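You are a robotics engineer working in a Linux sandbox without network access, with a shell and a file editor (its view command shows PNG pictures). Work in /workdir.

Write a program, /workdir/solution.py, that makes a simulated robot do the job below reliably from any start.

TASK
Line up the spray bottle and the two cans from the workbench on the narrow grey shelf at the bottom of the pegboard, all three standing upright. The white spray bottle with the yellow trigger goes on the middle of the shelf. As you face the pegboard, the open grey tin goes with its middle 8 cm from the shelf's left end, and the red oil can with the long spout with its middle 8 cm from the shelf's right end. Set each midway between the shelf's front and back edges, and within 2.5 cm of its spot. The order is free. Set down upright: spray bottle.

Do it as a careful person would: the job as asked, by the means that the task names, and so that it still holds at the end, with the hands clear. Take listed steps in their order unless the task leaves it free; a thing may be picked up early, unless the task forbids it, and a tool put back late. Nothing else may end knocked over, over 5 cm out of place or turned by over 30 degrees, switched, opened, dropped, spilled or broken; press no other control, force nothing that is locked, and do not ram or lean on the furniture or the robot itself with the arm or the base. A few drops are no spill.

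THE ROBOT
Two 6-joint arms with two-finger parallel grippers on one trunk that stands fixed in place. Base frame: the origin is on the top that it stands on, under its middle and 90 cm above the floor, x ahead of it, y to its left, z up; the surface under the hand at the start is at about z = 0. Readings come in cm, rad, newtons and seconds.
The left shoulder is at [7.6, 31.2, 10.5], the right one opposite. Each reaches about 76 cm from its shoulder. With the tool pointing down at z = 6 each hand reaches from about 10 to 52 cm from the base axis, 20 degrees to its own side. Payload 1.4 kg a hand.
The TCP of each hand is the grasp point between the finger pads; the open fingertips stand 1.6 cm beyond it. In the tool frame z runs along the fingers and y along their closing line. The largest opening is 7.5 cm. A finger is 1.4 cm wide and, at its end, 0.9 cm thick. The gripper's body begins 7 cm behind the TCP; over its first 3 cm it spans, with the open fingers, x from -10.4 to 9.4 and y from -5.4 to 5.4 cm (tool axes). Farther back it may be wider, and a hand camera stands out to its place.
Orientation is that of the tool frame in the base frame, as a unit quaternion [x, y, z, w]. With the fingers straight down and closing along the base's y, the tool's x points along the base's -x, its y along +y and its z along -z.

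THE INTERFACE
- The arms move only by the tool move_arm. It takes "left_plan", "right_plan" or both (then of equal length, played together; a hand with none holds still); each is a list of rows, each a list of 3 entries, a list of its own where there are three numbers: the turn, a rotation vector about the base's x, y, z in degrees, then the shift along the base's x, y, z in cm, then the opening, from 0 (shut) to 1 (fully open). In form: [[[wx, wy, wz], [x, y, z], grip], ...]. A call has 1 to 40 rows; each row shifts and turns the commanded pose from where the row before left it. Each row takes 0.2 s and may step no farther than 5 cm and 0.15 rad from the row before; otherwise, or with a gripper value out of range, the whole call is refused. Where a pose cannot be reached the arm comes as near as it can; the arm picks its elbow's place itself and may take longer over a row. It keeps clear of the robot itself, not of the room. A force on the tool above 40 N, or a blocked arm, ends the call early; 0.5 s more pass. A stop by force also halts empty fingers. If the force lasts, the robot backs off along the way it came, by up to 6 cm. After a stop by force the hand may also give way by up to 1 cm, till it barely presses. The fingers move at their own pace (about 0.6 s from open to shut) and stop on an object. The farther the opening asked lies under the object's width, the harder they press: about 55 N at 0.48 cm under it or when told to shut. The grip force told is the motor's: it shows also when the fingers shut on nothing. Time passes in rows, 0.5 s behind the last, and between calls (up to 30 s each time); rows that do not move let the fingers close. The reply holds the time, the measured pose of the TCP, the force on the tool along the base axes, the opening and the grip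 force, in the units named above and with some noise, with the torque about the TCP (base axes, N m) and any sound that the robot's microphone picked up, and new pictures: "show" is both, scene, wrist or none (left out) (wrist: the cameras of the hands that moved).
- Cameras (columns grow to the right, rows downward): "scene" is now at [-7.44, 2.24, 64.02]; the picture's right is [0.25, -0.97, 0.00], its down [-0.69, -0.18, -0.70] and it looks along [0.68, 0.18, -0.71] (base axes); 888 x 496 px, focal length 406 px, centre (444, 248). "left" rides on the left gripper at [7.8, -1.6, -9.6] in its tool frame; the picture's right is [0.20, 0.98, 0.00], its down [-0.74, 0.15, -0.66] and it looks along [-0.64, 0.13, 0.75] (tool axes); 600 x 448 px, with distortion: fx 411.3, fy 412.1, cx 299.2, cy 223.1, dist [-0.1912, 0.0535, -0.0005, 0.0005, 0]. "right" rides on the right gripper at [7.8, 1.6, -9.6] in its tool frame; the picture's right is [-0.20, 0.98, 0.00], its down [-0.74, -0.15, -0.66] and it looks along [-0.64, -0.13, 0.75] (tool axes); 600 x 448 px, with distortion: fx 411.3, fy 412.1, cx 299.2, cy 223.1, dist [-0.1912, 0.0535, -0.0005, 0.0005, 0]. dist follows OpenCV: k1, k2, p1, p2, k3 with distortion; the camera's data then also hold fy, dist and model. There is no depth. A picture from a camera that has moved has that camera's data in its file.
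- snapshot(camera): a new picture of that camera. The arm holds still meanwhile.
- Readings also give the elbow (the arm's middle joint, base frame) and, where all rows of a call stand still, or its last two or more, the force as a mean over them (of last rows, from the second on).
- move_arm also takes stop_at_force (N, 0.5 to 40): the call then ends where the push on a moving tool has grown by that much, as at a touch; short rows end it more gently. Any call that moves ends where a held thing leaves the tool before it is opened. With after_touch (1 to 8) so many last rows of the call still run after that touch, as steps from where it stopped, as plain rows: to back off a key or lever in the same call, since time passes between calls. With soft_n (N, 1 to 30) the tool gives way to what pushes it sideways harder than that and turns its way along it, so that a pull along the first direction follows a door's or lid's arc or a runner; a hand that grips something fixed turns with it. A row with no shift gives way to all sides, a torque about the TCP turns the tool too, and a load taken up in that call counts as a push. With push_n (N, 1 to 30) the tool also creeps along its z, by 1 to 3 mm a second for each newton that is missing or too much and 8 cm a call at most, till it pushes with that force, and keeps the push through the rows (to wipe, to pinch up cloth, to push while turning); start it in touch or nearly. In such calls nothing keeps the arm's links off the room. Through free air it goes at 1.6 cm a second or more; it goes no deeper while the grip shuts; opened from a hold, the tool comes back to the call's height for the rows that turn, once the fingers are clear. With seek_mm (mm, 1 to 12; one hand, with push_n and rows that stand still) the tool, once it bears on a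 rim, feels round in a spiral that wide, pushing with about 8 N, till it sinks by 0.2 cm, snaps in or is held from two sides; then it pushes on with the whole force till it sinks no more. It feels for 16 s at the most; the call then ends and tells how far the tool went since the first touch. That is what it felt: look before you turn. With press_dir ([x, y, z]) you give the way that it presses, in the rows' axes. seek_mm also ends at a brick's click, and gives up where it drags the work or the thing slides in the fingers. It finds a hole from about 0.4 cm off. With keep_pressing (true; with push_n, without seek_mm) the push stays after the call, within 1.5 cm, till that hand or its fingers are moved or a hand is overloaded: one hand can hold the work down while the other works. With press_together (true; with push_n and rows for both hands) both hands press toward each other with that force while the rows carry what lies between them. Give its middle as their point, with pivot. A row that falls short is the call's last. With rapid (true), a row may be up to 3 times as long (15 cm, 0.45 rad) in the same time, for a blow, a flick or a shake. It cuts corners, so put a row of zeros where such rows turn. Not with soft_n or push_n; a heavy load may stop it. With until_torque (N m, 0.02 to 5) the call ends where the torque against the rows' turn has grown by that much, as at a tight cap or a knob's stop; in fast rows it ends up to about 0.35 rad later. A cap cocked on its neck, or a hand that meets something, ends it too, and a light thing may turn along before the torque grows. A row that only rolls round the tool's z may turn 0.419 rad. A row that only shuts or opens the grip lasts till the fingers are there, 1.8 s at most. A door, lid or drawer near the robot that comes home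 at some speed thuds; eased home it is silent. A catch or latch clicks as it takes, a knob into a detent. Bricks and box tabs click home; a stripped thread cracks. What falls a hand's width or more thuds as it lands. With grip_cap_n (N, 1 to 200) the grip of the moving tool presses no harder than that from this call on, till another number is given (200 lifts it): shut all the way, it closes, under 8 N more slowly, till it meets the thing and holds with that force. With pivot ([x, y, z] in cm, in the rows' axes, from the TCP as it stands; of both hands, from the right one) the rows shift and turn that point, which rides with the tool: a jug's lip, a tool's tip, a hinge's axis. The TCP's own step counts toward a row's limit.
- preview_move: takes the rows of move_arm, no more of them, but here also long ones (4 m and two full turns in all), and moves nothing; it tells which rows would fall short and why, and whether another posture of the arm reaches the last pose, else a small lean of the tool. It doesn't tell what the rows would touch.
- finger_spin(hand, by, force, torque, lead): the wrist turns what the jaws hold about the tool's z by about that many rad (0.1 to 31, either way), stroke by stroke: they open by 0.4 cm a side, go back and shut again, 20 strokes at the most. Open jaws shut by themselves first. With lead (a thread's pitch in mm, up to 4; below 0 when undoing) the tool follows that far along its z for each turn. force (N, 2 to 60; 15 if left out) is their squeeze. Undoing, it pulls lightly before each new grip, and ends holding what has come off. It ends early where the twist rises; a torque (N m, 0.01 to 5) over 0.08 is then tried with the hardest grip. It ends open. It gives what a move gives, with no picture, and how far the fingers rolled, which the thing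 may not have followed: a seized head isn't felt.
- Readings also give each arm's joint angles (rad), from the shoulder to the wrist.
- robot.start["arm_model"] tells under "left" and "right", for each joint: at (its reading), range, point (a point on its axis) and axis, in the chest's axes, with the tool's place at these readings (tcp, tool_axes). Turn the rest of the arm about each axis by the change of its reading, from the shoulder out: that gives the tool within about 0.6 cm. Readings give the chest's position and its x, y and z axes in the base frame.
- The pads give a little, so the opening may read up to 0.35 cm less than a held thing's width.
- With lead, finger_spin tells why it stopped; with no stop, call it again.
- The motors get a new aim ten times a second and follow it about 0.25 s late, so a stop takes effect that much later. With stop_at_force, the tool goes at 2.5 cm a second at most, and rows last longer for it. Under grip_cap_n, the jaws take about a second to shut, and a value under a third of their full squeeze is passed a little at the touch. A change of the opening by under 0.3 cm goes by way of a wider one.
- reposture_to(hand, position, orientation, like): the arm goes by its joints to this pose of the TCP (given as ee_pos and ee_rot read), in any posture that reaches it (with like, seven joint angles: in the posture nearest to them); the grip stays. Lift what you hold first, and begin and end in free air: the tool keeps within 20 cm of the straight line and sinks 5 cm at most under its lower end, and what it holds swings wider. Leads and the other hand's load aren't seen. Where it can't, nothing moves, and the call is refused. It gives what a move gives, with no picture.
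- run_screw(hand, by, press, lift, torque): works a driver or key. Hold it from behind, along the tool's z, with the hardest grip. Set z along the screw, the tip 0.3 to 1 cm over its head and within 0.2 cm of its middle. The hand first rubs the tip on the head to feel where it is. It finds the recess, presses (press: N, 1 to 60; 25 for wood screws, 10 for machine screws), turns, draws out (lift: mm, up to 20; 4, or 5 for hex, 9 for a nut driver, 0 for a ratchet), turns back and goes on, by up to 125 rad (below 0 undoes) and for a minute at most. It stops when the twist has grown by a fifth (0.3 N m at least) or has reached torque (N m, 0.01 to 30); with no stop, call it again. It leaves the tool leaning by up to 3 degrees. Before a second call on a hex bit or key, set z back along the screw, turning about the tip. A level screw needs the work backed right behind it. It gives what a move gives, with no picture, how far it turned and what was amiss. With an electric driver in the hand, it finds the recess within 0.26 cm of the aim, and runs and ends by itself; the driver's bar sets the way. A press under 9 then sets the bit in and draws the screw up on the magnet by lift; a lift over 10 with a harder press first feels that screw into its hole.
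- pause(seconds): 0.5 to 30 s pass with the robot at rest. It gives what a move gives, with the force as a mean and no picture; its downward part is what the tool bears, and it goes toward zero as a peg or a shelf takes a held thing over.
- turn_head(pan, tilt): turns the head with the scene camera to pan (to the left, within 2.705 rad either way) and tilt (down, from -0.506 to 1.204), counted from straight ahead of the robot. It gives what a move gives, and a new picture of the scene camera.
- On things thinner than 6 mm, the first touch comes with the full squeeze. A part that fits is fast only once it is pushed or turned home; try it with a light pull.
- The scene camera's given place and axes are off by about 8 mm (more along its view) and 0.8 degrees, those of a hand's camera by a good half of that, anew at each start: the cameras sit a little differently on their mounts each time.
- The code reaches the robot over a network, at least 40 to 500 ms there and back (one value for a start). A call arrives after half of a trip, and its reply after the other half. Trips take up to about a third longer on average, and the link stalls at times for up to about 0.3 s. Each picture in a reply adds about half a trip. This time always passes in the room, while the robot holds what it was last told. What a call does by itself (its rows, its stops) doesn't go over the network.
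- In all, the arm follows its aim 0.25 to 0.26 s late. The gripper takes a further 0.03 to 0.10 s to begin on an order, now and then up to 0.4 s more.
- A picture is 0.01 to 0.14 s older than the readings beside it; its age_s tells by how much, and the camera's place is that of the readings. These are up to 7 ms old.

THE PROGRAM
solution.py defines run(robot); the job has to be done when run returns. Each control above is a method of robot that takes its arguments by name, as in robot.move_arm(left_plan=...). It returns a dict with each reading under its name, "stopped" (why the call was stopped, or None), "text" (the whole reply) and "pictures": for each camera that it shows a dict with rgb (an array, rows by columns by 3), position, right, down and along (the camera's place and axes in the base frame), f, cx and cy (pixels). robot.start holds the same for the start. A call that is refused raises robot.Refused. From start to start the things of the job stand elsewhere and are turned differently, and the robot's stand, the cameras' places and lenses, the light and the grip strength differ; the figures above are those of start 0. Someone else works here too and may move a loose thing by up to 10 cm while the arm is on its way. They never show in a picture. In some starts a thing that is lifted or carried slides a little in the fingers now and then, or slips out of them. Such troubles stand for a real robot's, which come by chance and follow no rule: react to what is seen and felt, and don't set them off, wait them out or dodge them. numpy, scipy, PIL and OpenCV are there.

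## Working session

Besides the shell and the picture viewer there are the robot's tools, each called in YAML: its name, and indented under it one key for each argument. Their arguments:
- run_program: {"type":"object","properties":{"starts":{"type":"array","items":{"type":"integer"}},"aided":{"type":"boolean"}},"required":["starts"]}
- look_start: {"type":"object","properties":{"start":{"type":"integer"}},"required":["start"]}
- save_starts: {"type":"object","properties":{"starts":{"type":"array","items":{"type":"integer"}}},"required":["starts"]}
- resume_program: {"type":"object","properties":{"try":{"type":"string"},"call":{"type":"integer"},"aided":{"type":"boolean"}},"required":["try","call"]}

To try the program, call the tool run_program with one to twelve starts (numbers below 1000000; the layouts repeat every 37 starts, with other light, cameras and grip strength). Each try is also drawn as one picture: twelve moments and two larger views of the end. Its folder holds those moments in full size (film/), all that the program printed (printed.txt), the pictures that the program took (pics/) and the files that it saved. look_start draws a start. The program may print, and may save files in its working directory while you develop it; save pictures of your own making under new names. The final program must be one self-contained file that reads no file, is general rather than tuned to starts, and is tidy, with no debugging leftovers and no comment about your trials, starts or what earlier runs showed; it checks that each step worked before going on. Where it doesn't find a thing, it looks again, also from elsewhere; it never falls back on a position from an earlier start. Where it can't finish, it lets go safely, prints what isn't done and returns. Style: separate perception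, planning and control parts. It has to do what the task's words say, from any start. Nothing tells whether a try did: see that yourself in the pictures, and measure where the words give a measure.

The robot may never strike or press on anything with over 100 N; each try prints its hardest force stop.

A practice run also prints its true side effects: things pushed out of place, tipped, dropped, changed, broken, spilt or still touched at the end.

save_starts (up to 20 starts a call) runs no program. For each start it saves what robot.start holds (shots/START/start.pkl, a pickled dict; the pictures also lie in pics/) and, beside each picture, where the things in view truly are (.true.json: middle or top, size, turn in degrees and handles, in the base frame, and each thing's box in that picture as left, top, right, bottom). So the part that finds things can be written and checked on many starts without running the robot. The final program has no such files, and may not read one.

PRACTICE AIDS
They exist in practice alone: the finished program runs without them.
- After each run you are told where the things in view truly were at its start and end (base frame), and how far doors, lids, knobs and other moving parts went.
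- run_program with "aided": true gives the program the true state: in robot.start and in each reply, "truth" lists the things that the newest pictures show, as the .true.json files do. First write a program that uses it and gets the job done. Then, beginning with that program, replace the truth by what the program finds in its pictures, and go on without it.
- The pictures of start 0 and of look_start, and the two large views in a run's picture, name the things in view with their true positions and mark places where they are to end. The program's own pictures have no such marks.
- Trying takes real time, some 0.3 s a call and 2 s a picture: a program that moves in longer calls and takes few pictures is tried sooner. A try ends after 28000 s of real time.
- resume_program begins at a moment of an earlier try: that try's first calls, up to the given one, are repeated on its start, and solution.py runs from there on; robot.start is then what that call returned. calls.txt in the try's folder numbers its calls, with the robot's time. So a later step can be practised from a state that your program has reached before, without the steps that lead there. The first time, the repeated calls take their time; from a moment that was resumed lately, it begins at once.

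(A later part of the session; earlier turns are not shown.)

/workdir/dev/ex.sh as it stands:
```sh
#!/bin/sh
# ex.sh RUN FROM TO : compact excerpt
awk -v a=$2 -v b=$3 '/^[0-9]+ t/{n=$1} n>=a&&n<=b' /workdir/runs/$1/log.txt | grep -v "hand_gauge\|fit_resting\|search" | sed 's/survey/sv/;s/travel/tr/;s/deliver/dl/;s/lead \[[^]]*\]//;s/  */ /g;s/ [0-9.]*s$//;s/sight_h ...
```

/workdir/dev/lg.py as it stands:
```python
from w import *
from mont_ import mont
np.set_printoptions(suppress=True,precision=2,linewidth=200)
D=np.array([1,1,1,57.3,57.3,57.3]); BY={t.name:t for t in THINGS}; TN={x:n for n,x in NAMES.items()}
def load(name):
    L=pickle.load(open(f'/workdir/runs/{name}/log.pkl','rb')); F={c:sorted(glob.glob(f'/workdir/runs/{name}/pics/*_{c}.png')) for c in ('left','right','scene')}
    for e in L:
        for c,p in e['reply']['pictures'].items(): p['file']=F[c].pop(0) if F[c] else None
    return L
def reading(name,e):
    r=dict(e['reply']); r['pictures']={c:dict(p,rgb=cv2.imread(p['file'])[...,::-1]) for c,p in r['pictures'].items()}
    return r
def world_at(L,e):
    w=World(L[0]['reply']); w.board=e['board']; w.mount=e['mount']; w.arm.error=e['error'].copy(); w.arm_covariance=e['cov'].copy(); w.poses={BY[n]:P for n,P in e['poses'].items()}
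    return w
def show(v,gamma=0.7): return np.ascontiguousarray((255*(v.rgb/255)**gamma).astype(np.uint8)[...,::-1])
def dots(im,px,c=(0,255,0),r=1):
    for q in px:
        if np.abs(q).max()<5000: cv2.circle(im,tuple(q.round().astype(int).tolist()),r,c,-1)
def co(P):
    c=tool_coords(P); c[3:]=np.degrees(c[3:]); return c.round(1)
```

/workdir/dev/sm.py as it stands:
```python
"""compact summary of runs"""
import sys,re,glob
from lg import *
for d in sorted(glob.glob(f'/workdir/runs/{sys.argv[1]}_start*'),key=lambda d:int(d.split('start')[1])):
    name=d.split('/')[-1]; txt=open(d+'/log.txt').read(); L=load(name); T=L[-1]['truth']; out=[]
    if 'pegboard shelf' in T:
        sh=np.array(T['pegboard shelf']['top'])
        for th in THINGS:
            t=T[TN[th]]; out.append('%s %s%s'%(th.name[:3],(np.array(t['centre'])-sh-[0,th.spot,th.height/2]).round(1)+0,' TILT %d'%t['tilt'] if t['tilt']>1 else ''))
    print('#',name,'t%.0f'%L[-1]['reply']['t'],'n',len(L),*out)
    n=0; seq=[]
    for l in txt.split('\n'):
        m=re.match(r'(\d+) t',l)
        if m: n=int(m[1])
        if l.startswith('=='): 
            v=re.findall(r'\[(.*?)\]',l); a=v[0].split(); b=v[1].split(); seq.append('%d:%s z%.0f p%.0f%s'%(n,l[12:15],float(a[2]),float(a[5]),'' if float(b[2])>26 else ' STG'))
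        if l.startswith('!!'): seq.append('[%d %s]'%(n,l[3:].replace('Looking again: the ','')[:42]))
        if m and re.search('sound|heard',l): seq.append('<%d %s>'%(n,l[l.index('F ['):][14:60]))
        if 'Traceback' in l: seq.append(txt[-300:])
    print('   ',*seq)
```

run_program:
  starts: [111,112,113,114,115,116,117,118,119,120,121,122]
  aided: true

```text
start 111: the program ran to its end; ended at 324 s after 150 calls; force stops 0; side effects: spray tipped; spray was dropped, not set down; picture: runs/026_start111/film.png
truly, at the start (base frame, cm): degreaser spray bottle middle [33.8, 23.0, 11.2], turned 4.0 degrees; pegboard shelf top [47.7, 27.0, 25.8], turned -90.0 degrees; nut tin middle [46.8, 35.2, 3.0], turned 96.0 degrees; oil can middle [33.8, -3.0, 9.4], turned -1.0 degrees; clogged sanding disc middle [25.0, -24.5, 0.1], turned -60.0 degrees; bench scale middle [42.3, -40.0, 0.9], turned -90.0 degrees; bench scale tare button middle [33.7, -45.5, 1.9], slid to -0.0 (shut 0.0, open 0.2); degreaser spray bottle trigger middle [30.7, 22.8, 18.0], turned to -0.0 degrees (shut 0.0, open 20.0); ink pad lid middle [31.6, -58.9, 0.2], turned to 180.0 degrees (shut 0.0, open 180.0)
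truly, at the end (base frame, cm): degreaser spray bottle middle [39.9, 4.7, 2.2], turned 10.0 degrees; pegboard shelf top [47.7, 27.0, 25.8], turned -90.0 degrees; nut tin middle [48.0, 42.9, 28.8], turned 98.0 degrees; oil can middle [48.2, 11.5, 35.2], turned 69.0 degrees; clogged sanding disc middle [25.0, -24.5, 0.1], turned -60.0 degrees; bench scale middle [42.3, -40.0, 0.9], turned -90.0 degrees; bench scale tare button middle [33.7, -45.5, 1.9], slid to -0.0 (shut 0.0, open 0.2); degreaser spray bottle trigger middle [38.0, -2.5, 1.6], turned to -0.0 degrees (shut 0.0, open 20.0); ink pad lid middle [31.6, -58.9, 0.2], turned to 180.0 degrees (shut 0.0, open 180.0); masking tape middle [50.2, 58.7, 61.8], turned 79.0 degrees
truly, parts that move: bench scale tare button slides from 0 (shut) to 2 (open) mm: -0 at the start, -0 to -0 on the way, -0 at the end; degreaser spray bottle trigger turns from 0 (shut) to 20 (open) degrees: -0 at the start, -0 to -0 on the way, -0 at the end; ink pad lid turns from 0 (shut) to 180 (open) degrees: 180 at the start, 180 to 180 on the way, 180 at the end; socket switch turns from -7 (shut) to 7 (open) degrees: -7 at the start, -7 to -7 on the way, -7 at the end; second socket switch turns from -7 (shut) to 7 (open) degrees: 7 at the start, 7 to 7 on the way, 7 at the end
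Looking again: a move ended early (stopped in row 10 (left hand): the held thing left the tool; the commanded pose is now the measured one).
Looking again: the spray bottle is not in the fingers.
Looking again: the spray bottle is not where it was thought to be.
Looking again: what is left is out of sight or out of reach.
Looking again: what is left is out of sight or out of reach.
Looking again: what is left is out of sight or out of reach.
Looking again: what is left is out of sight or out of reach.
Looking again: what is left is out of sight or out of reach.
Looking again: what is left is out of sight or out of reach.
Looking again: what is left is out of sight or out of reach.
Looking again: what is left is out of sight or out of reach.
Looking again: what is left is out of sight or out of reach.
Looking again: what is left is out of sight or out of reach.
Looking again: what is left is out of sight or out of reach.
Not done: the spray bottle does not stand on its spot.

start 112: the program ran to its end; ended at 276 s after 143 calls; force stops 0; side effects: none; picture: runs/026_start112/film.png
truly, at the start (base frame, cm): degreaser spray bottle middle [31.9, 17.1, 11.2], turned 0.0 degrees; pegboard shelf top [47.7, 32.0, 25.8], turned -90.0 degrees; nut tin middle [44.0, 29.2, 3.0], turned 88.0 degrees; oil can middle [49.3, 7.3, 9.4], turned 174.0 degrees; bench scale middle [42.3, -35.0, 0.9], turned -90.0 degrees; clogged sanding disc middle [25.0, -19.5, 0.1], turned -60.0 degrees; bench scale tare button middle [33.7, -40.5, 1.9], slid to -0.0 (shut 0.0, open 0.2); socket switch middle [53.4, -40.5, 18.7], turned to -7.0 degrees (shut -7.0, open 7.0); degreaser spray bottle trigger middle [28.8, 17.1, 18.0], turned to -0.0 degrees (shut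 0.0, open 20.0); ink pad lid middle [31.6, -53.9, 0.2], turned to 180.0 degrees (shut 0.0, open 180.0); ink pad middle [31.6, -61.0, 0.7], turned 0.0 degrees; blue backing pad middle [42.3, -32.0, 55.0], turned 30.0 degrees
truly, at the end (base frame, cm): degreaser spray bottle middle [46.9, 32.1, 37.0], turned -9.0 degrees; pegboard shelf top [47.7, 32.0, 25.8], turned -90.0 degrees; nut tin middle [47.9, 48.1, 28.8], turned 95.0 degrees; oil can middle [47.8, 15.9, 35.2], turned -149.0 degrees; bench scale middle [42.3, -35.0, 0.9], turned -90.0 degrees; clogged sanding disc middle [25.0, -19.5, 0.1], turned -60.0 degrees; bench scale tare button middle [33.7, -40.5, 1.9], slid to -0.0 (shut 0.0, open 0.2); socket switch middle [53.4, -40.5, 18.7], turned to -7.0 degrees (shut -7.0, open 7.0); degreaser spray bottle trigger middle [43.9, 32.6, 43.8], turned to -0.0 degrees (shut 0.0, open 20.0); masking tape middle [50.2, 63.8, 61.8], turned 79.0 degrees; ink pad middle [31.6, -61.0, 0.7], turned 0.0 degrees; blue backing pad middle [42.3, -32.0, 55.0], turned 30.0 degrees
truly, parts that move: bench scale tare button slides from 0 (shut) to 2 (open) mm: -0 at the start, -0 to -0 on the way, -0 at the end; socket switch turns from -7 (shut) to 7 (open) degrees: -7 at the start, -7 to -7 on the way, -7 at the end; degreaser spray bottle trigger turns from 0 (shut) to 20 (open) degrees: -0 at the start, -0 to -0 on the way, -0 at the end; ink pad lid turns from 0 (shut) to 180 (open) degrees: 180 at the start, 180 to 180 on the way, 180 at the end

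start 113: the program ran to its end; ended at 287 s after 148 calls; force stops 0; side effects: none; picture: runs/026_start113/film.png
truly, at the start (base frame, cm): degreaser spray bottle middle [30.2, 19.8, 11.2], turned 0.0 degrees; pegboard shelf top [52.7, 27.0, 25.8], turned -90.0 degrees; nut tin middle [41.2, 31.4, 3.0], turned -81.0 degrees; oil can middle [48.0, 11.7, 9.4], turned -105.0 degrees; degreaser spray bottle trigger middle [27.1, 19.8, 18.0], turned to -0.0 degrees (shut 0.0, open 20.0); clogged sanding disc middle [30.0, -24.5, 0.1], turned -60.0 degrees; bench scale middle [47.3, -40.0, 0.9], turned -90.0 degrees; bench scale tare button middle [38.7, -45.5, 1.9], slid to -0.0 (shut 0.0, open 0.2); socket switch middle [58.4, -45.5, 18.7], turned to -7.0 degrees (shut -7.0, open 7.0); second socket switch middle [58.4, -48.5, 18.7], turned to 7.0 degrees (shut -7.0, open 7.0); rubber stamp middle [26.8, -63.0, 3.9], turned -90.0 degrees
truly, at the end (base frame, cm): degreaser spray bottle middle [52.2, 27.1, 37.0], turned 0.0 degrees; pegboard shelf top [52.7, 27.0, 25.8], turned -90.0 degrees; nut tin middle [53.1, 42.7, 28.8], turned -80.0 degrees; oil can middle [52.9, 11.0, 35.2], turned -93.0 degrees; clogged sanding disc middle [30.0, -24.5, 0.1], turned -60.0 degrees; bench scale middle [47.3, -40.0, 0.9], turned -90.0 degrees; bench scale tare button middle [38.7, -45.5, 1.9], slid to -0.0 (shut 0.0, open 0.2); socket switch middle [58.4, -45.5, 18.7], turned to -7.0 degrees (shut -7.0, open 7.0); degreaser spray bottle trigger middle [49.1, 27.1, 43.8], turned to -0.0 degrees (shut 0.0, open 20.0); blue backing pad middle [47.3, -37.0, 55.0], turned 30.0 degrees; masking tape middle [55.2, 58.8, 61.8], turned 79.0 degrees
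truly, parts that move: degreaser spray bottle trigger turns from 0 (shut) to 20 (open) degrees: -0 at the start, -0 to -0 on the way, -0 at the end; bench scale tare button slides from 0 (shut) to 2 (open) mm: -0 at the start, -0 to -0 on the way, -0 at the end; socket switch turns from -7 (shut) to 7 (open) degrees: -7 at the start, -7 to -7 on the way, -7 at the end; second socket switch turns from -7 (shut) to 7 (open) degrees: 7 at the start, 7 to 7 on the way, 7 at the end

start 114: the program ran to its end; ended at 374 s after 184 calls; force stops 0; side effects: none; picture: runs/026_start114/film.png
truly, at the start (base frame, cm): degreaser spray bottle middle [22.6, 15.9, 11.2], turned 0.0 degrees; pegboard shelf top [47.7, 22.0, 25.8], turned -90.0 degrees; nut tin middle [48.3, 23.4, 3.0], turned 178.0 degrees; oil can middle [36.3, -8.9, 9.4], turned -92.0 degrees; clogged sanding disc middle [25.0, -29.5, 0.1], turned -60.0 degrees; bench scale middle [42.3, -45.0, 0.9], turned -90.0 degrees; bench scale tare button middle [33.7, -50.5, 1.9], slid to -0.0 (shut 0.0, open 0.2); degreaser spray bottle trigger middle [19.5, 15.9, 18.0], turned to -0.0 degrees (shut 0.0, open 20.0); rubber stamp middle [21.8, -68.0, 3.9], turned -90.0 degrees; blue backing pad middle [42.3, -42.0, 55.0], turned 30.0 degrees
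truly, at the end (base frame, cm): degreaser spray bottle middle [47.3, 22.4, 37.0], turned 0.0 degrees; pegboard shelf top [47.7, 22.0, 25.8], turned -90.0 degrees; nut tin middle [48.0, 37.8, 28.8], turned 128.0 degrees; oil can middle [47.9, 6.0, 35.2], turned -71.0 degrees; clogged sanding disc middle [25.0, -29.5, 0.1], turned -60.0 degrees; bench scale middle [42.3, -45.0, 0.9], turned -90.0 degrees; bench scale tare button middle [33.7, -50.5, 1.9], slid to -0.0 (shut 0.0, open 0.2); degreaser spray bottle trigger middle [44.2, 22.4, 43.8], turned to -0.0 degrees (shut 0.0, open 20.0); masking tape middle [50.2, 53.8, 61.8], turned 79.0 degrees
truly, parts that move: bench scale tare button slides from 0 (shut) to 2 (open) mm: -0 at the start, -0 to -0 on the way, -0 at the end; degreaser spray bottle trigger turns from 0 (shut) to 20 (open) degrees: -0 at the start, -0 to -0 on the way, -0 at the end; socket switch turns from -7 (shut) to 7 (open) degrees: -7 at the start, -7 to -7 on the way, -7 at the end; second socket switch turns from -7 (shut) to 7 (open) degrees: 7 at the start, 7 to 7 on the way, 7 at the end

start 115: the program ran to its end; ended at 323 s after 149 calls; force stops 0; side effects: none; picture: runs/026_start115/film.png
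truly, at the start (base frame, cm): degreaser spray bottle middle [40.2, 18.2, 11.2], turned 0.0 degrees; pegboard shelf top [52.7, 27.0, 25.8], turned -90.0 degrees; nut tin middle [38.1, 29.1, 3.0], turned 172.0 degrees; oil can middle [46.2, 7.3, 9.4], turned -74.0 degrees; degreaser spray bottle trigger middle [37.1, 18.2, 18.0], turned to -0.0 degrees (shut 0.0, open 20.0); clogged sanding disc middle [30.0, -24.5, 0.1], turned -60.0 degrees; bench scale middle [47.3, -40.0, 0.9], turned -90.0 degrees; bench scale tare button middle [38.7, -45.5, 1.9], slid to -0.0 (shut 0.0, open 0.2); socket switch middle [58.4, -45.5, 18.7], turned to -7.0 degrees (shut -7.0, open 7.0)
truly, at the end (base frame, cm): degreaser spray bottle middle [51.3, 26.6, 37.0], turned 0.0 degrees; nut tin middle [52.9, 43.1, 28.8], turned -164.0 degrees; oil can middle [53.1, 11.2, 35.2], turned -69.0 degrees; clogged sanding disc middle [30.0, -24.5, 0.1], turned -60.0 degrees; bench scale middle [47.3, -40.0, 0.9], turned -90.0 degrees; bench scale tare button middle [38.7, -45.5, 1.9], slid to -0.0 (shut 0.0, open 0.2); socket switch middle [58.4, -45.5, 18.7], turned to -7.0 degrees (shut -7.0, open 7.0); degreaser spray bottle trigger middle [48.3, 26.6, 43.8], turned to -0.0 degrees (shut 0.0, open 20.0); blue backing pad middle [47.3, -37.0, 55.0], turned 30.0 degrees; masking tape middle [55.2, 58.8, 61.8], turned 79.0 degrees
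truly, parts that move: degreaser spray bottle trigger turns from 0 (shut) to 20 (open) degrees: -0 at the start, -0 to -0 on the way, -0 at the end; bench scale tare button slides from 0 (shut) to 2 (open) mm: -0 at the start, -0 to -0 on the way, -0 at the end; socket switch turns from -7 (shut) to 7 (open) degrees: -7 at the start, -7 to -7 on the way, -7 at the end

start 116: the program ran to its end; ended at 329 s after 146 calls; force stops 0; side effects: none; picture: runs/026_start116/film.png
truly, at the start (base frame, cm): degreaser spray bottle middle [50.5, 12.5, 11.2], turned 0.0 degrees; pegboard shelf top [52.7, 22.0, 25.8], turned -90.0 degrees; nut tin middle [36.0, 28.8, 3.0], turned 85.0 degrees; oil can middle [51.6, 1.0, 9.4], turned 17.0 degrees; clogged sanding disc middle [30.0, -29.5, 0.1], turned -60.0 degrees; bench scale middle [47.3, -45.0, 0.9], turned -90.0 degrees; degreaser spray bottle trigger middle [47.4, 12.5, 18.0], turned to -0.0 degrees (shut 0.0, open 20.0); ink pad lid middle [36.6, -63.9, 0.2], turned to 180.0 degrees (shut 0.0, open 180.0); rubber stamp middle [26.8, -68.0, 3.9], turned -90.0 degrees; blue backing pad middle [47.3, -42.0, 55.0], turned 30.0 degrees; ink pad middle [36.6, -71.0, 0.7], turned 0.0 degrees
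truly, at the end (base frame, cm): degreaser spray bottle middle [52.2, 22.1, 37.0], turned -10.0 degrees; pegboard shelf top [52.7, 22.0, 25.8], turned -90.0 degrees; nut tin middle [52.8, 37.9, 28.8], turned 122.0 degrees; oil can middle [53.0, 6.2, 35.2], turned 75.0 degrees; clogged sanding disc middle [30.0, -29.5, 0.1], turned -60.0 degrees; bench scale middle [47.3, -45.0, 0.9], turned -90.0 degrees; degreaser spray bottle trigger middle [49.2, 22.7, 43.8], turned to -0.0 degrees (shut 0.0, open 20.0); masking tape middle [55.2, 53.8, 61.8], turned 79.0 degrees
truly, parts that move: degreaser spray bottle trigger turns from 0 (shut) to 20 (open) degrees: -0 at the start, -0 to -0 on the way, -0 at the end; ink pad lid turns from 0 (shut) to 180 (open) degrees: 180 at the start, 180 to 180 on the way, 180 at the end; socket switch turns from -7 (shut) to 7 (open) degrees: -7 at the start, -7 to -7 on the way, -7 at the end; second socket switch turns from -7 (shut) to 7 (open) degrees: 7 at the start, 7 to 7 on the way, 7 at the end

start 117: the program ran to its end; ended at 381 s after 201 calls; force stops 0; side effects: none; picture: runs/026_start117/film.png
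truly, at the start (base frame, cm): degreaser spray bottle middle [21.6, 18.0, 11.2], turned 0.0 degrees; pegboard shelf top [47.7, 32.0, 25.8], turned -90.0 degrees; nut tin middle [38.6, 37.2, 3.0], turned -178.0 degrees; oil can middle [32.9, -4.9, 9.4], turned -86.0 degrees; bench scale middle [42.3, -35.0, 0.9], turned -90.0 degrees; clogged sanding disc middle [25.0, -19.5, 0.1], turned -60.0 degrees; bench scale tare button middle [33.7, -40.5, 1.9], slid to -0.0 (shut 0.0, open 0.2); degreaser spray bottle trigger middle [18.5, 18.0, 18.0], turned to -0.0 degrees (shut 0.0, open 20.0); ink pad lid middle [31.6, -53.9, 0.2], turned to 180.0 degrees (shut 0.0, open 180.0); rubber stamp middle [21.8, -58.0, 3.9], turned -90.0 degrees; ink pad middle [31.6, -61.0, 0.7], turned 0.0 degrees; blue backing pad middle [42.3, -32.0, 55.0], turned 30.0 degrees
truly, at the end (base frame, cm): degreaser spray bottle middle [47.1, 32.1, 37.0], turned 1.0 degrees; pegboard shelf top [47.7, 32.0, 25.8], turned -90.0 degrees; nut tin middle [47.3, 47.7, 28.8], turned -147.0 degrees; oil can middle [47.7, 15.8, 35.2], turned -54.0 degrees; bench scale middle [42.3, -35.0, 0.9], turned -90.0 degrees; clogged sanding disc middle [25.0, -19.5, 0.1], turned -60.0 degrees; bench scale tare button middle [33.7, -40.5, 1.9], slid to -0.0 (shut 0.0, open 0.2); degreaser spray bottle trigger middle [44.0, 32.1, 43.8], turned to -0.0 degrees (shut 0.0, open 20.0); masking tape middle [50.2, 63.8, 61.8], turned 79.0 degrees; blue backing pad middle [42.3, -32.0, 55.0], turned 30.0 degrees
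truly, parts that move: bench scale tare button slides from 0 (shut) to 2 (open) mm: -0 at the start, -0 to -0 on the way, -0 at the end; degreaser spray bottle trigger turns from 0 (shut) to 20 (open) degrees: -0 at the start, -0 to -0 on the way, -0 at the end; ink pad lid turns from 0 (shut) to 180 (open) degrees: 180 at the start, 180 to 180 on the way, 180 at the end; second socket switch turns from -7 (shut) to 7 (open) degrees: 7 at the start, 7 to 7 on the way, 7 at the end
Looking again: the grey tin is not where it was thought to be.

start 118: the program ran to its end; ended at 302 s after 138 calls; force stops 0; side effects: none; picture: runs/026_start118/film.png
truly, at the start (base frame, cm): degreaser spray bottle middle [30.7, 21.0, 11.2], turned 1.0 degrees; nut tin middle [31.2, 44.8, 3.0], turned 98.0 degrees; oil can middle [42.7, 18.5, 9.4], turned 99.0 degrees; degreaser spray bottle trigger middle [27.7, 20.9, 18.0], turned to -0.0 degrees (shut 0.0, open 20.0); bench scale tare button middle [38.7, -35.5, 1.9], slid to -0.0 (shut 0.0, open 0.2); bench scale middle [47.3, -30.0, 0.9], turned -90.0 degrees; clogged sanding disc middle [30.0, -14.5, 0.1], turned -60.0 degrees; ink pad lid middle [36.6, -48.9, 0.2], turned to 180.0 degrees (shut 0.0, open 180.0); ink pad middle [36.6, -56.0, 0.7], turned 0.0 degrees; measuring jug middle [47.8, -69.0, 7.3], turned -120.0 degrees
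truly, at the end (base frame, cm): degreaser spray bottle middle [52.3, 37.0, 37.0], turned 5.0 degrees; pegboard shelf top [52.7, 37.0, 25.8], turned -90.0 degrees; nut tin middle [52.3, 52.7, 28.8], turned 113.0 degrees; oil can middle [52.9, 21.2, 35.2], turned 115.0 degrees; bench scale tare button middle [38.7, -35.5, 1.9], slid to -0.0 (shut 0.0, open 0.2); bench scale middle [47.3, -30.0, 0.9], turned -90.0 degrees; clogged sanding disc middle [30.0, -14.5, 0.1], turned -60.0 degrees; ink pad lid middle [36.6, -48.9, 0.2], turned to 180.0 degrees (shut 0.0, open 180.0); ink pad middle [36.6, -56.0, 0.7], turned 0.0 degrees; degreaser spray bottle trigger middle [49.3, 36.7, 43.8], turned to -0.0 degrees (shut 0.0, open 20.0); measuring jug middle [47.8, -69.0, 7.3], turned -120.0 degrees; blue backing pad middle [47.3, -27.0, 55.0], turned 30.0 degrees
truly, parts that move: degreaser spray bottle trigger turns from 0 (shut) to 20 (open) degrees: -0 at the start, -0 to -0 on the way, -0 at the end; bench scale tare button slides from 0 (shut) to 2 (open) mm: -0 at the start, -0 to -0 on the way, -0 at the end; ink pad lid turns from 0 (shut) to 180 (open) degrees: 180 at the start, 180 to 180 on the way, 180 at the end

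start 119: the program ran to its end; ended at 291 s after 143 calls; force stops 0; side effects: none; picture: runs/026_start119/film.png
truly, at the start (base frame, cm): degreaser spray bottle middle [36.2, 15.5, 11.2], turned 0.0 degrees; pegboard shelf top [47.7, 22.0, 25.8], turned -90.0 degrees; nut tin middle [35.5, 28.6, 3.0], turned 3.0 degrees; oil can middle [25.6, -6.8, 9.4], turned 171.0 degrees; clogged sanding disc middle [25.0, -29.5, 0.1], turned -60.0 degrees; bench scale middle [42.3, -45.0, 0.9], turned -90.0 degrees; bench scale tare button middle [33.7, -50.5, 1.9], slid to -0.0 (shut 0.0, open 0.2); degreaser spray bottle trigger middle [33.1, 15.5, 18.0], turned to -0.0 degrees (shut 0.0, open 20.0)
truly, at the end (base frame, cm): degreaser spray bottle middle [46.9, 22.2, 37.0], turned -10.0 degrees; pegboard shelf top [47.7, 22.0, 25.8], turned -90.0 degrees; nut tin middle [47.8, 37.9, 28.8], turned 11.0 degrees; oil can middle [47.9, 6.0, 35.2], turned -100.0 degrees; clogged sanding disc middle [25.0, -29.5, 0.1], turned -60.0 degrees; bench scale middle [42.3, -45.0, 0.9], turned -90.0 degrees; bench scale tare button middle [33.7, -50.5, 1.9], slid to -0.0 (shut 0.0, open 0.2); degreaser spray bottle trigger middle [43.9, 22.7, 43.8], turned to -0.0 degrees (shut 0.0, open 20.0); masking tape middle [50.2, 53.8, 61.8], turned 79.0 degrees
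truly, parts that move: bench scale tare button slides from 0 (shut) to 2 (open) mm: -0 at the start, -0 to -0 on the way, -0 at the end; degreaser spray bottle trigger turns from 0 (shut) to 20 (open) degrees: -0 at the start, -0 to -0 on the way, -0 at the end; socket switch turns from -7 (shut) to 7 (open) degrees: -7 at the start, -7 to -7 on the way, -7 at the end; second socket switch turns from -7 (shut) to 7 (open) degrees: 7 at the start, 7 to 7 on the way, 7 at the end

start 120: the program ran to its end; ended at 432 s after 228 calls; force stops 0; side effects: none; picture: runs/026_start120/film.png
truly, at the start (base frame, cm): degreaser spray bottle middle [36.2, 17.2, 11.2], turned 0.0 degrees; pegboard shelf top [47.7, 22.0, 25.8], turned -90.0 degrees; nut tin middle [28.8, 30.0, 3.0], turned 172.0 degrees; oil can middle [49.3, 1.4, 9.4], turned -102.0 degrees; clogged sanding disc middle [25.0, -29.5, 0.1], turned -60.0 degrees; bench scale middle [42.3, -45.0, 0.9], turned -90.0 degrees; bench scale tare button middle [33.7, -50.5, 1.9], slid to -0.0 (shut 0.0, open 0.2); degreaser spray bottle trigger middle [33.1, 17.2, 18.0], turned to -0.0 degrees (shut 0.0, open 20.0)
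truly, at the end (base frame, cm): degreaser spray bottle middle [47.1, 22.3, 37.0], turned -5.0 degrees; pegboard shelf top [47.7, 22.0, 25.8], turned -90.0 degrees; nut tin middle [47.8, 38.1, 28.8], turned -108.0 degrees; oil can middle [47.9, 6.1, 35.2], turned -1.0 degrees; clogged sanding disc middle [25.0, -29.5, 0.1], turned -60.0 degrees; bench scale middle [42.3, -45.0, 0.9], turned -90.0 degrees; bench scale tare button middle [33.7, -50.5, 1.9], slid to -0.0 (shut 0.0, open 0.2); degreaser spray bottle trigger middle [44.0, 22.6, 43.8], turned to -0.0 degrees (shut 0.0, open 20.0); masking tape middle [50.2, 53.8, 61.8], turned 79.0 degrees
truly, parts that move: bench scale tare button slides from 0 (shut) to 2 (open) mm: -0 at the start, -0 to -0 on the way, -0 at the end; degreaser spray bottle trigger turns from 0 (shut) to 20 (open) degrees: -0 at the start, -0 to -0 on the way, -0 at the end; socket switch turns from -7 (shut) to 7 (open) degrees: -7 at the start, -7 to -7 on the way, -7 at the end; second socket switch turns from -7 (shut) to 7 (open) degrees: 7 at the start, 7 to 7 on the way, 7 at the end
Looking again: the grey tin has slid in the fingers.
Looking again: a move ended early (stopped in row 10 (left hand): the held thing left the tool; the commanded pose is now the measured one).
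Looking again: the oil can is not in the fingers.
Looking again: the oil can is not where it was thought to be.

start 121: the program ran to its end; ended at 326 s after 138 calls; force stops 0; side effects: none; picture: runs/026_start121/film.png
truly, at the start (base frame, cm): degreaser spray bottle middle [36.8, 14.0, 11.2], turned 0.0 degrees; pegboard shelf top [47.7, 27.0, 25.8], turned -90.0 degrees; nut tin middle [36.4, 30.8, 3.0], turned 92.0 degrees; oil can middle [27.6, -5.3, 9.4], turned -177.0 degrees; clogged sanding disc middle [25.0, -24.5, 0.1], turned -60.0 degrees; bench scale middle [42.3, -40.0, 0.9], turned -90.0 degrees; bench scale tare button middle [33.7, -45.5, 1.9], slid to -0.0 (shut 0.0, open 0.2); degreaser spray bottle trigger middle [33.7, 14.0, 18.0], turned to -0.0 degrees (shut 0.0, open 20.0)
truly, at the end (base frame, cm): degreaser spray bottle middle [47.0, 27.1, 37.0], turned 0.0 degrees; pegboard shelf top [47.7, 27.0, 25.8], turned -90.0 degrees; nut tin middle [47.9, 43.0, 28.8], turned 114.0 degrees; oil can middle [48.2, 11.1, 35.2], turned -91.0 degrees; clogged sanding disc middle [25.0, -24.5, 0.1], turned -60.0 degrees; bench scale middle [42.3, -40.0, 0.9], turned -90.0 degrees; bench scale tare button middle [33.7, -45.5, 1.9], slid to -0.0 (shut 0.0, open 0.2); degreaser spray bottle trigger middle [43.9, 27.1, 43.8], turned to -0.0 degrees (shut 0.0, open 20.0); masking tape middle [50.2, 58.8, 61.8], turned 79.0 degrees
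truly, parts that move: bench scale tare button slides from 0 (shut) to 2 (open) mm: -0 at the start, -0 to -0 on the way, -0 at the end; degreaser spray bottle trigger turns from 0 (shut) to 20 (open) degrees: -0 at the start, -0 to -0 on the way, -0 at the end

start 122: the program ran to its end; ended at 390 s after 197 calls; force stops 0; side effects: none; picture: runs/026_start122/film.png
truly, at the start (base frame, cm): degreaser spray bottle middle [37.3, 19.1, 11.2], turned 0.0 degrees; nut tin middle [45.4, 35.8, 3.0], turned -173.0 degrees; oil can middle [49.8, 8.8, 9.4], turned -87.0 degrees; degreaser spray bottle trigger middle [34.2, 19.1, 18.0], turned to -0.0 degrees (shut 0.0, open 20.0); bench scale tare button middle [38.7, -35.5, 1.9], slid to -0.0 (shut 0.0, open 0.2); bench scale middle [47.3, -30.0, 0.9], turned -90.0 degrees; clogged sanding disc middle [30.0, -14.5, 0.1], turned -60.0 degrees; ink pad lid middle [36.6, -48.9, 0.2], turned to 180.0 degrees (shut 0.0, open 180.0); ink pad middle [36.6, -56.0, 0.7], turned 0.0 degrees; measuring jug middle [47.8, -69.0, 7.3], turned -120.0 degrees
truly, at the end (base frame, cm): degreaser spray bottle middle [52.1, 36.9, 37.0], turned 0.0 degrees; pegboard shelf top [52.7, 37.0, 25.8], turned -90.0 degrees; nut tin middle [52.7, 53.0, 28.8], turned -152.0 degrees; oil can middle [53.0, 21.1, 35.2], turned -59.0 degrees; bench scale tare button middle [38.7, -35.5, 1.9], slid to -0.0 (shut 0.0, open 0.2); bench scale middle [47.3, -30.0, 0.9], turned -90.0 degrees; clogged sanding disc middle [30.0, -14.5, 0.1], turned -60.0 degrees; ink pad lid middle [36.6, -48.9, 0.2], turned to 180.0 degrees (shut 0.0, open 180.0); ink pad middle [36.6, -56.0, 0.7], turned 0.0 degrees; degreaser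 spray bottle trigger middle [49.0, 36.9, 43.8], turned to -0.0 degrees (shut 0.0, open 20.0); measuring jug middle [47.8, -69.0, 7.3], turned -120.0 degrees; blue backing pad middle [47.3, -27.0, 55.0], turned 30.0 degrees
truly, parts that move: degreaser spray bottle trigger turns from 0 (shut) to 20 (open) degrees: -0 at the start, -0 to -0 on the way, -0 at the end; bench scale tare button slides from 0 (shut) to 2 (open) mm: -0 at the start, -0 to -0 on the way, -0 at the end; ink pad lid turns from 0 (shut) to 180 (open) degrees: 180 at the start, 180 to 180 on the way, 180 at the end
Looking again: the grey tin has slid in the fingers.
Looking again: the grey tin cannot be set down as it is held.
```

```bash
cd /workdir/dev; export OMP_NUM_THREADS=1; python sm.py 026 | cut -c1-330; grep -n "left the tool" ../runs/026_start111/log.txt | cut -c1-150
```

```text
# 026_start111 t323 n 151 gre [ 0.3 -0.1  0. ] spr [ -7.8 -22.3 -34.7] TILT 95 oil [0.5 0.5 0.1]
    7:oil z10 p15 54:gre z5 p27 93:spr z21 p-0 <121 ] stopped in row 10 (left hand): the held thin> [121 Looking again: a move ended early (stopped] [122 spray bottle is not in the fingers.] [124 spray bottle is not where it was thought t] [128 Looking again: what is left is out of sigh] [130 Looking again: what is left is out o
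# 026_start112 t276 n 144 gre [0.2 0.1 0. ] spr [-0.8  0.1  0.1] oil [ 0.1 -0.1  0.1]
    7:gre z5 p33 48:spr z14 p-0 94:oil z10 p5
# 026_start113 t286 n 149 gre [ 0.4 -0.3  0. ] spr [-0.5  0.1  0.1] oil [0.2 0.  0.1]
    7:gre z5 p33 55:oil z10 p5 104:spr z21 p-0
# 026_start114 t374 n 185 gre [ 0.3 -0.2  0. ] spr [-0.4  0.4  0.1] oil [0.2 0.  0.1]
    7:oil z10 p10 53:gre z5 p27 99:spr z21 p45 STG 137:spr z14 p-7
# 026_start115 t322 n 150 gre [0.2 0.1 0. ] spr [-1.4 -0.4  0.1] oil [0.4 0.2 0.1]
    7:spr z14 p-4 54:gre z5 p33 101:oil z10 p10
# 026_start116 t329 n 147 gre [ 0.1 -0.1  0. ] spr [-0.5  0.1  0.1] oil [0.3 0.2 0.1]
    7:spr z14 p-7 53:gre z5 p36 94:oil z10 p5
# 026_start117 t381 n 202 gre [-0.4 -0.3  0. ] spr [-0.6  0.1  0.1] oil [ 0.  -0.2  0.1]
    7:gre z5 p36 [14 grey tin is not where it was thought to be] 19:gre z5 p36 61:oil z10 p15 111:spr z21 p45 STG 154:spr z14 p-4
# 026_start118 t302 n 139 gre [-0.4 -0.3  0. ] spr [-0.4  0.   0.1] oil [0.2 0.2 0.1]
    7:gre z5 p27 45:spr z21 p-0 93:oil z10 p10
# 026_start119 t291 n 144 gre [ 0.1 -0.1  0. ] spr [-0.8  0.2  0.1] oil [0.2 0.  0.1]
    7:spr z14 p-0 50:gre z5 p36 92:oil z10 p10
# 026_start120 t432 n 229 gre [0.1 0.1 0. ] spr [-0.6  0.3  0.1] oil [0.2 0.1 0.1]
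    7:spr z14 p-0 53:gre z5 p36 [75 grey tin has slid in the fingers.] 97:gre z5 p36 141:oil z10 p10 <169 ] stopped in row 10 (left hand): the held thin> [169 Looking again: a move ended early (stopped] [170 oil can is not in the fingers.] [172 oil can is not where it was thought to be.] 178:oil z10 p10
# 026_start121 t326 n 139 gre [0.2 0.  0. ] spr [-0.7  0.1  0.1] oil [0.5 0.1 0.1]
    7:spr z14 p-4 50:gre z5 p36 90:oil z10 p10
# 026_start122 t390 n 198 gre [0. 0. 0.] spr [-0.6 -0.1  0.1] oil [0.3 0.1 0.1]
    7:spr z14 p-0 56:oil z10 p10 100:gre z5 p27 [118 grey tin has slid in the fingers.] [127 grey tin cannot be set down as it is held.] 156:gre z5 p27
222:121 t248 advance/deliver/travel rows 10  [36.5 27.9 53.4 -4.  -0.9 -6.9] w 0.0 lead [-0.5 -0.6 -0.4  0.5 -0.3 -0.2] F [-0.  1.  0.] stopped in row
223:!! Looking again: a move ended early (stopped in row 10 (left hand): the held thing left the tool; the commanded pose is now the measured one).
```

View /workdir/runs/026_start111/film.png

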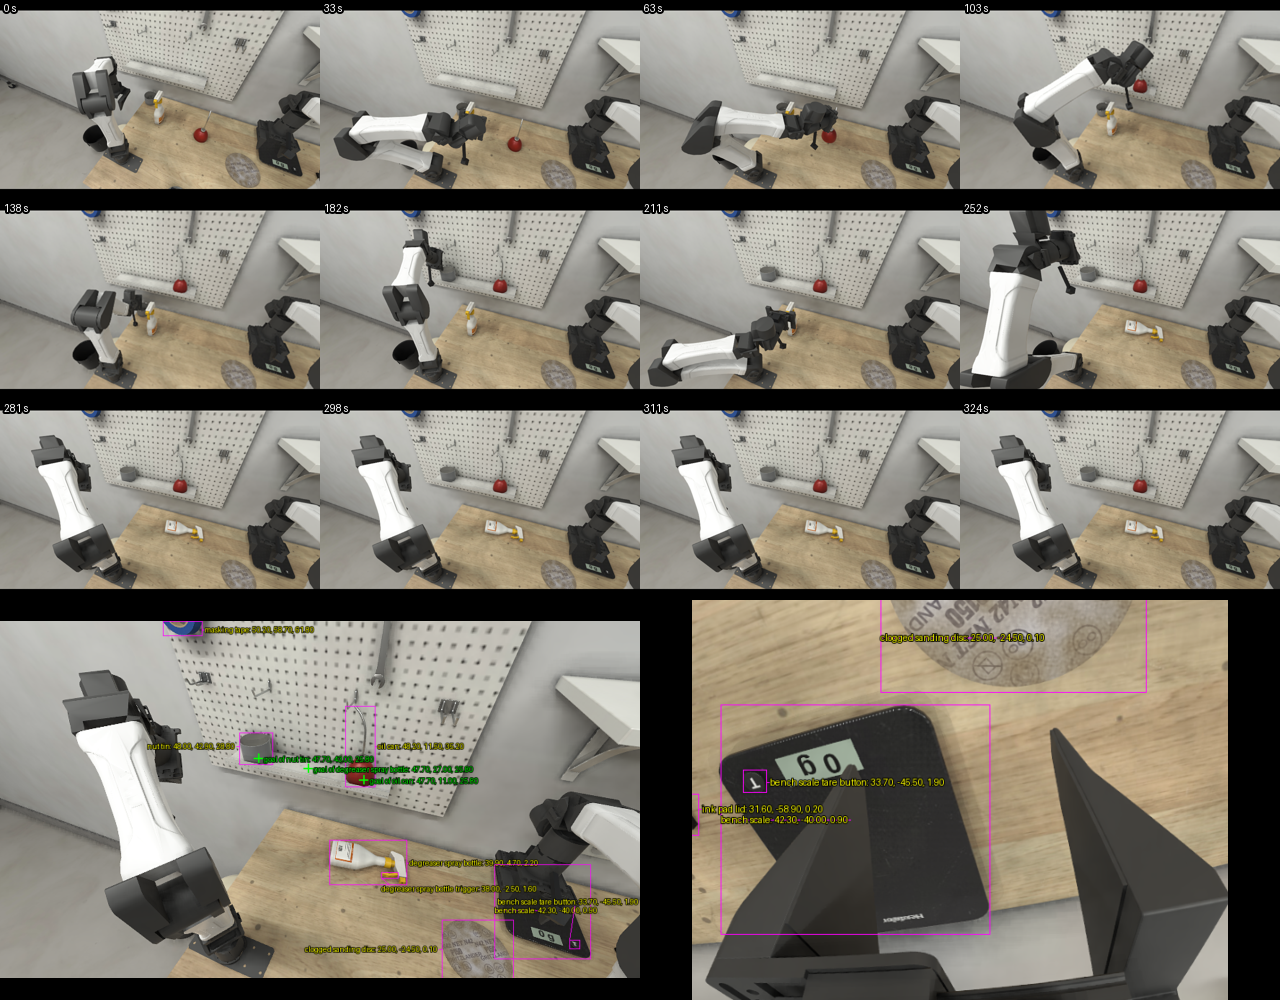

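```bash
cd /workdir/dev; ./ex.sh 026_start111 104 126; echo; ./ex.sh 026_start122 112 156
```

```text
105 t218 advance/pick rows 7 [31.3 23.9 20.7 4.7 0.9 0.9] w 7.5 F [-2. 1. -2.] 
107  sight spr q0.77 s0.45 err [-0.09 -0.09 -0.06] tilt 0.0/0 yaw -0 true [33.8, 23.0, 11.2]
108 t223 advance/pick rows 6 [34.4 23.9 20.8 3.8 -0. 0.3] w 7.5 F [-2. 0. -3.] 
109  sight spr q0.71 s0.33 err [-0.08 -0.08 -0.07] tilt 0.1/0 yaw -0 true [33.8, 23.0, 11.2]
110 t225 advance/pick rows 4 [34.4 23.9 20.9 3.4 -0.5 0.2] w 7.5 F [-0. -2. 1.] 
111  sight spr q0.71 s0.33 err [-0.05 -0.05 -0.06] tilt 0.1/0 yaw -0 true [33.8, 23.0, 11.2]
112 t228 advance/pick rows 2 [34.5 23.8 21. 3.4 -0.2 -0.1] w 2.39 F [1. 1. 1.] 
113  H spr q0.76 s0.22 err [-0.07 -0.05 0. ] tilt 0.4/0 yaw -1 true [33.8, 22.9, 11.2] ng1 grip [-0.1 0. -0. -0.3 -0.4 0.3]
114 t232 advance/pick rows 11 [34.7 23.9 23.1 3.9 0.4 0.4] w 2.39 F [-0. 1. -7.] 
116  H spr q0.58 s0.36 err [0.02 0.02 0.01] tilt 0.8/0 yaw 0 true [33.7, 22.8, 13.5] ng2 grip [-0.1 0. -0. -0.3 -0.4 0.3]
117 t238 advance/dl/tr rows 10 [33.2 26.4 34.3 0.9 -0.5 -0.4] w 2.39 F [ 1. 2. -8.] 
118  H spr q0.58 s0.52 err [-0.02 -0.03 -0.03] tilt 0.5/1 yaw -0 true [32.4, 25.3, 24.5] ng2 grip [-0.1 0. -0. -0.3 -0.4 0.3]
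119 t243 advance/dl/tr rows 10 [32.6 25.5 44.3 0.6 -0.5 -0.4] w 2.39 F [-0. -2. -3.] 
120  H spr q0.65 s0.58 err [ 0.01 0. -0.08] tilt 0.1/1 yaw 0 true [31.8, 24.3, 34.5] ng2 grip [-0.1 0. -0. -0.3 -0.4 0.3]
121 t248 advance/dl/tr rows 10 [36.5 27.9 53.4 -4. -0.9 -6.9] w 0.0 F [-0. 1. 0.] stopped in row 10 (left hand): the held thing left the tool; the com
!! Looking again: a move ended early (stopped in row 10 (left hand): the held thing left the tool; the commanded pose is now the measured one).
122 !! Looking again: the spray bottle is not in the fingers.
123 t252 advance/sv/tr rows 9 [32.2 35.1 46.3 8. -0.9 9.9] w 0.0 F [ 1. -2. 2.] 
124 !! Looking again: the spray bottle is not where it was thought to be.
125 t256 advance/sv/tr rows 9 [28.2 41.6 39.6 18.3 -0.6 25.9] w 0.0 F [-1. 1. -0.] 
126 

112  sight gre q0.74 s0.42 err [-0.26 0.15 -0.14] tilt 0.9/0 yaw 173 true [45.4, 35.8, 3.0]
113 t223 advance/pick rows 2 [45.8 41. 5.5 15.4 0.2 26.5] w 0.77 F [-2. -1. -0.] 
114  H gre q0.64 s0.50 err [-0.22 0.16 -0.25] tilt 1.2/1 yaw 165 true [46.0, 36.1, 3.1] ng1 grip [-0.4 -0.3 0.3 0.3 0.8 0.2]
115 t226 advance/pick rows 5 [45.7 40.9 6.2 15.6 0.6 27.2] w 0.77 F [-1. 0. -5.] 
116  H gre q0.63 s0.50 err [-0.26 0.03 -0.13] tilt 0.6/1 yaw 164 true [46.0, 36.2, 3.7] ng1 grip [-0.4 -0.3 0.3 0.3 0.8 0.2]
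117 t230 advance/dl/tr rows 10 [42.6 43.2 14.9 9.8 0.9 27.3] w 0.52 F [ 0. -1. -4.] 
118  H gre q0.71 s1.33 err [0.12 0.07 0.01] tilt 12.9/13 yaw 154 true [43.7, 38.3, 12.1] ng2 grip [-1.2 -0.3 0.5 -2.6 12.8 0.1]
!! Looking again: the grey tin has slid in the fingers.
119  H gre q0.71 s1.33 err [0.13 0.07 0.02] tilt 12.9/13 yaw 154 true [43.7, 38.3, 12.1] ng2 grip [-1.2 -0.3 0.5 -2.6 12.8 0.1]
120 t237 advance/dl/tr rows 11 [39.4 44.6 24.9 6.1 1.7 27.7] w 0.47 F [-0. 0. -4.] 
121  H gre q0.82 s1.44 err [ 0.03 -0.03 0.05] tilt 11.8/14 yaw 156 true [40.0, 39.9, 22.1] ng2 grip [-1.3 -0.3 0.6 -2.6 12.1 0. ]
122 t241 advance/dl/tr rows 11 [38.1 48.1 35.6 11.1 1.3 28.2] w 0.42 F [-1. -2. -6.] 
123  H gre q0.91 s1.52 err [ 0.08 -0.02 0.02] tilt 14.1/15 yaw 158 true [39.3, 43.3, 32.7] ng2 grip [-1.2 -0.3 0.9 -2.9 15.1 0.1]
124 t246 advance/dl/tr rows 10 [41.2 57.4 35.9 15.3 1. 28.1] w 0.42 F [-2. -3. -6.] 
125  H gre q0.89 s1.52 err [ 0.06 0.05 -0.03] tilt 14.2/15 yaw 158 true [42.7, 52.9, 32.9] ng2 grip [-1.2 -0.3 0.9 -2.9 15.1 0.1]
126 t252 advance/dl rows 20 [50.1 56.5 36.4 29.7 1.7 30.7] w 0.34 F [1. 1. 1.] 
127  H gre q0.77 s1.30 err [ 0.12 0.01 -0.04] tilt 14.5/15 yaw 162 true [52.4, 52.9, 33.1] ng2 grip [-1.3 -0.3 1.2 -4.1 18. 0. ]
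!! Looking again: the grey tin cannot be set down as it is held.
128  H gre q0.78 s1.30 err [ 0.01 0. -0.04] tilt 14.4/15 yaw 162 true [52.5, 52.9, 33.1] ng2 grip [-1.3 -0.3 1.2 -4.1 18. 0. ]
129 t261 advance/dl/tr/back_out rows 7 [49.5 56.2 35.4 30. 1.2 34.4] w 0.34 F [3. 3. 1.] 
133 t268 advance/dl/tr rows 11 [42.9 56.3 34.3 20.1 -1.1 40.4] w 0.34 F [-1. -2. -6.] 
135  H gre q0.88 s1.52 err [ 0.03 -0.02 -0.01] tilt 6.8/7 yaw 162 true [44.3, 51.7, 31.8] ng2 grip [-1.3 -0.3 1.2 -4.1 18. 0. ]
136 t274 advance/dl/tr rows 12 [37.5 49. 31.7 17.1 -0.3 40.2] w 0.34 F [2. 3. 2.] 
137  H gre q0.89 s1.52 err [ 0.08 0.01 -0.03] tilt 5.5/6 yaw 162 true [38.7, 44.4, 28.4] ng2 grip [-1.3 -0.3 1.2 -4.1 18. 0. ]
138 t279 advance/dl/tr rows 11 [38. 41.5 23.8 20.2 0.4 43.2] w 0.34 F [ 1. 0. -1.] 
139  H gre q0.85 s1.46 err [-0.01 -0.06 -0.1 ] tilt 2.3/3 yaw 162 true [39.4, 36.9, 20.4] ng2 grip [-1.3 -0.3 1.2 -4.1 18. 0. ]
140 t283 advance/dl/tr rows 10 [39.7 40.6 13.8 27.3 0.7 45.6] w 0.34 F [ 0. -0. 1.] 
141  H gre q0.82 s1.25 err [-0.16 0.09 -0.13] tilt 0.1/0 yaw 163 true [41.5, 36.2, 10.4] ng2 grip [-1.3 -0.3 1.2 -4.1 18. 0. ]
142 t287 advance/dl/tr rows 9 [41.5 45. 7.1 30.3 0.4 46.6] w 0.34 F [-0. -1. -0.] 
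143  H gre q0.76 s0.63 err [-0.29 0.17 -0.14] tilt 1.2/1 yaw 162 true [43.6, 40.6, 3.8] ng1 grip [-1.3 -0.3 1.2 -4.1 18. 0. ]
144 t290 advance/dl rows 5 [41.5 45. 7.1 30.3 0.4 46.7] w 0.34 F [-1. 0. 0.] 
146  H gre q0.79 s0.63 err [-0.24 0.24 -0.1 ] tilt 0.6/0 yaw 162 true [43.8, 40.7, 3.9] ng1 grip [-1.3 -0.3 1.2 -4.1 18. 0. ]
147 t295 advance/dl rows 6 [41.9 45.1 6.5 29.8 0.7 46. ] w 0.34 F [ 0. -0. 0.] 
148 t297 advance/dl rows 6 [41.8 45.1 6.3 29.8 0.8 45.7] w 0.34 F [0. 0. 4.] 
149  H gre q0.75 s0.63 err [-0.25 0.06 -0.19] tilt 0.2/0 yaw 162 true [43.9, 40.8, 3.0] ng1 grip [-1.3 -0.3 1.2 -4.1 18. 0. ]
150 t299 advance/dl/release rows 2 [41.9 45.1 6.4 30. 0.8 45.7] w 4.22 F [-2. 0. -1.] 
151 t302 advance/sv/rise/back_out rows 12 [38.5 42.8 10.8 29.9 0.9 45.7] w 4.22 F [ 0. 1. -2.] 
152 t306 advance/sv/rise rows 17 [38.7 42.8 27.5 30.1 0.7 45.4] w 4.22 F [-2. -0. -3.] 
153 t308 advance/sv/tr rows 7 [31.7 45.7 30.4 32.8 0.4 43.7] w 4.22 F [ 1. -1. -3.] 
154 155 t312 advance/sv/tr rows 7 [24.5 48.5 33. 35.3 0.3 41.9] w 4.22 F [-0. -0. -1.] 
156 == transfer grey tin cost 25 [43.4 45.6 5.4 29.9 0. 27. ] -> [53.2 58. 31.2 15.2 0. 27. ]
```

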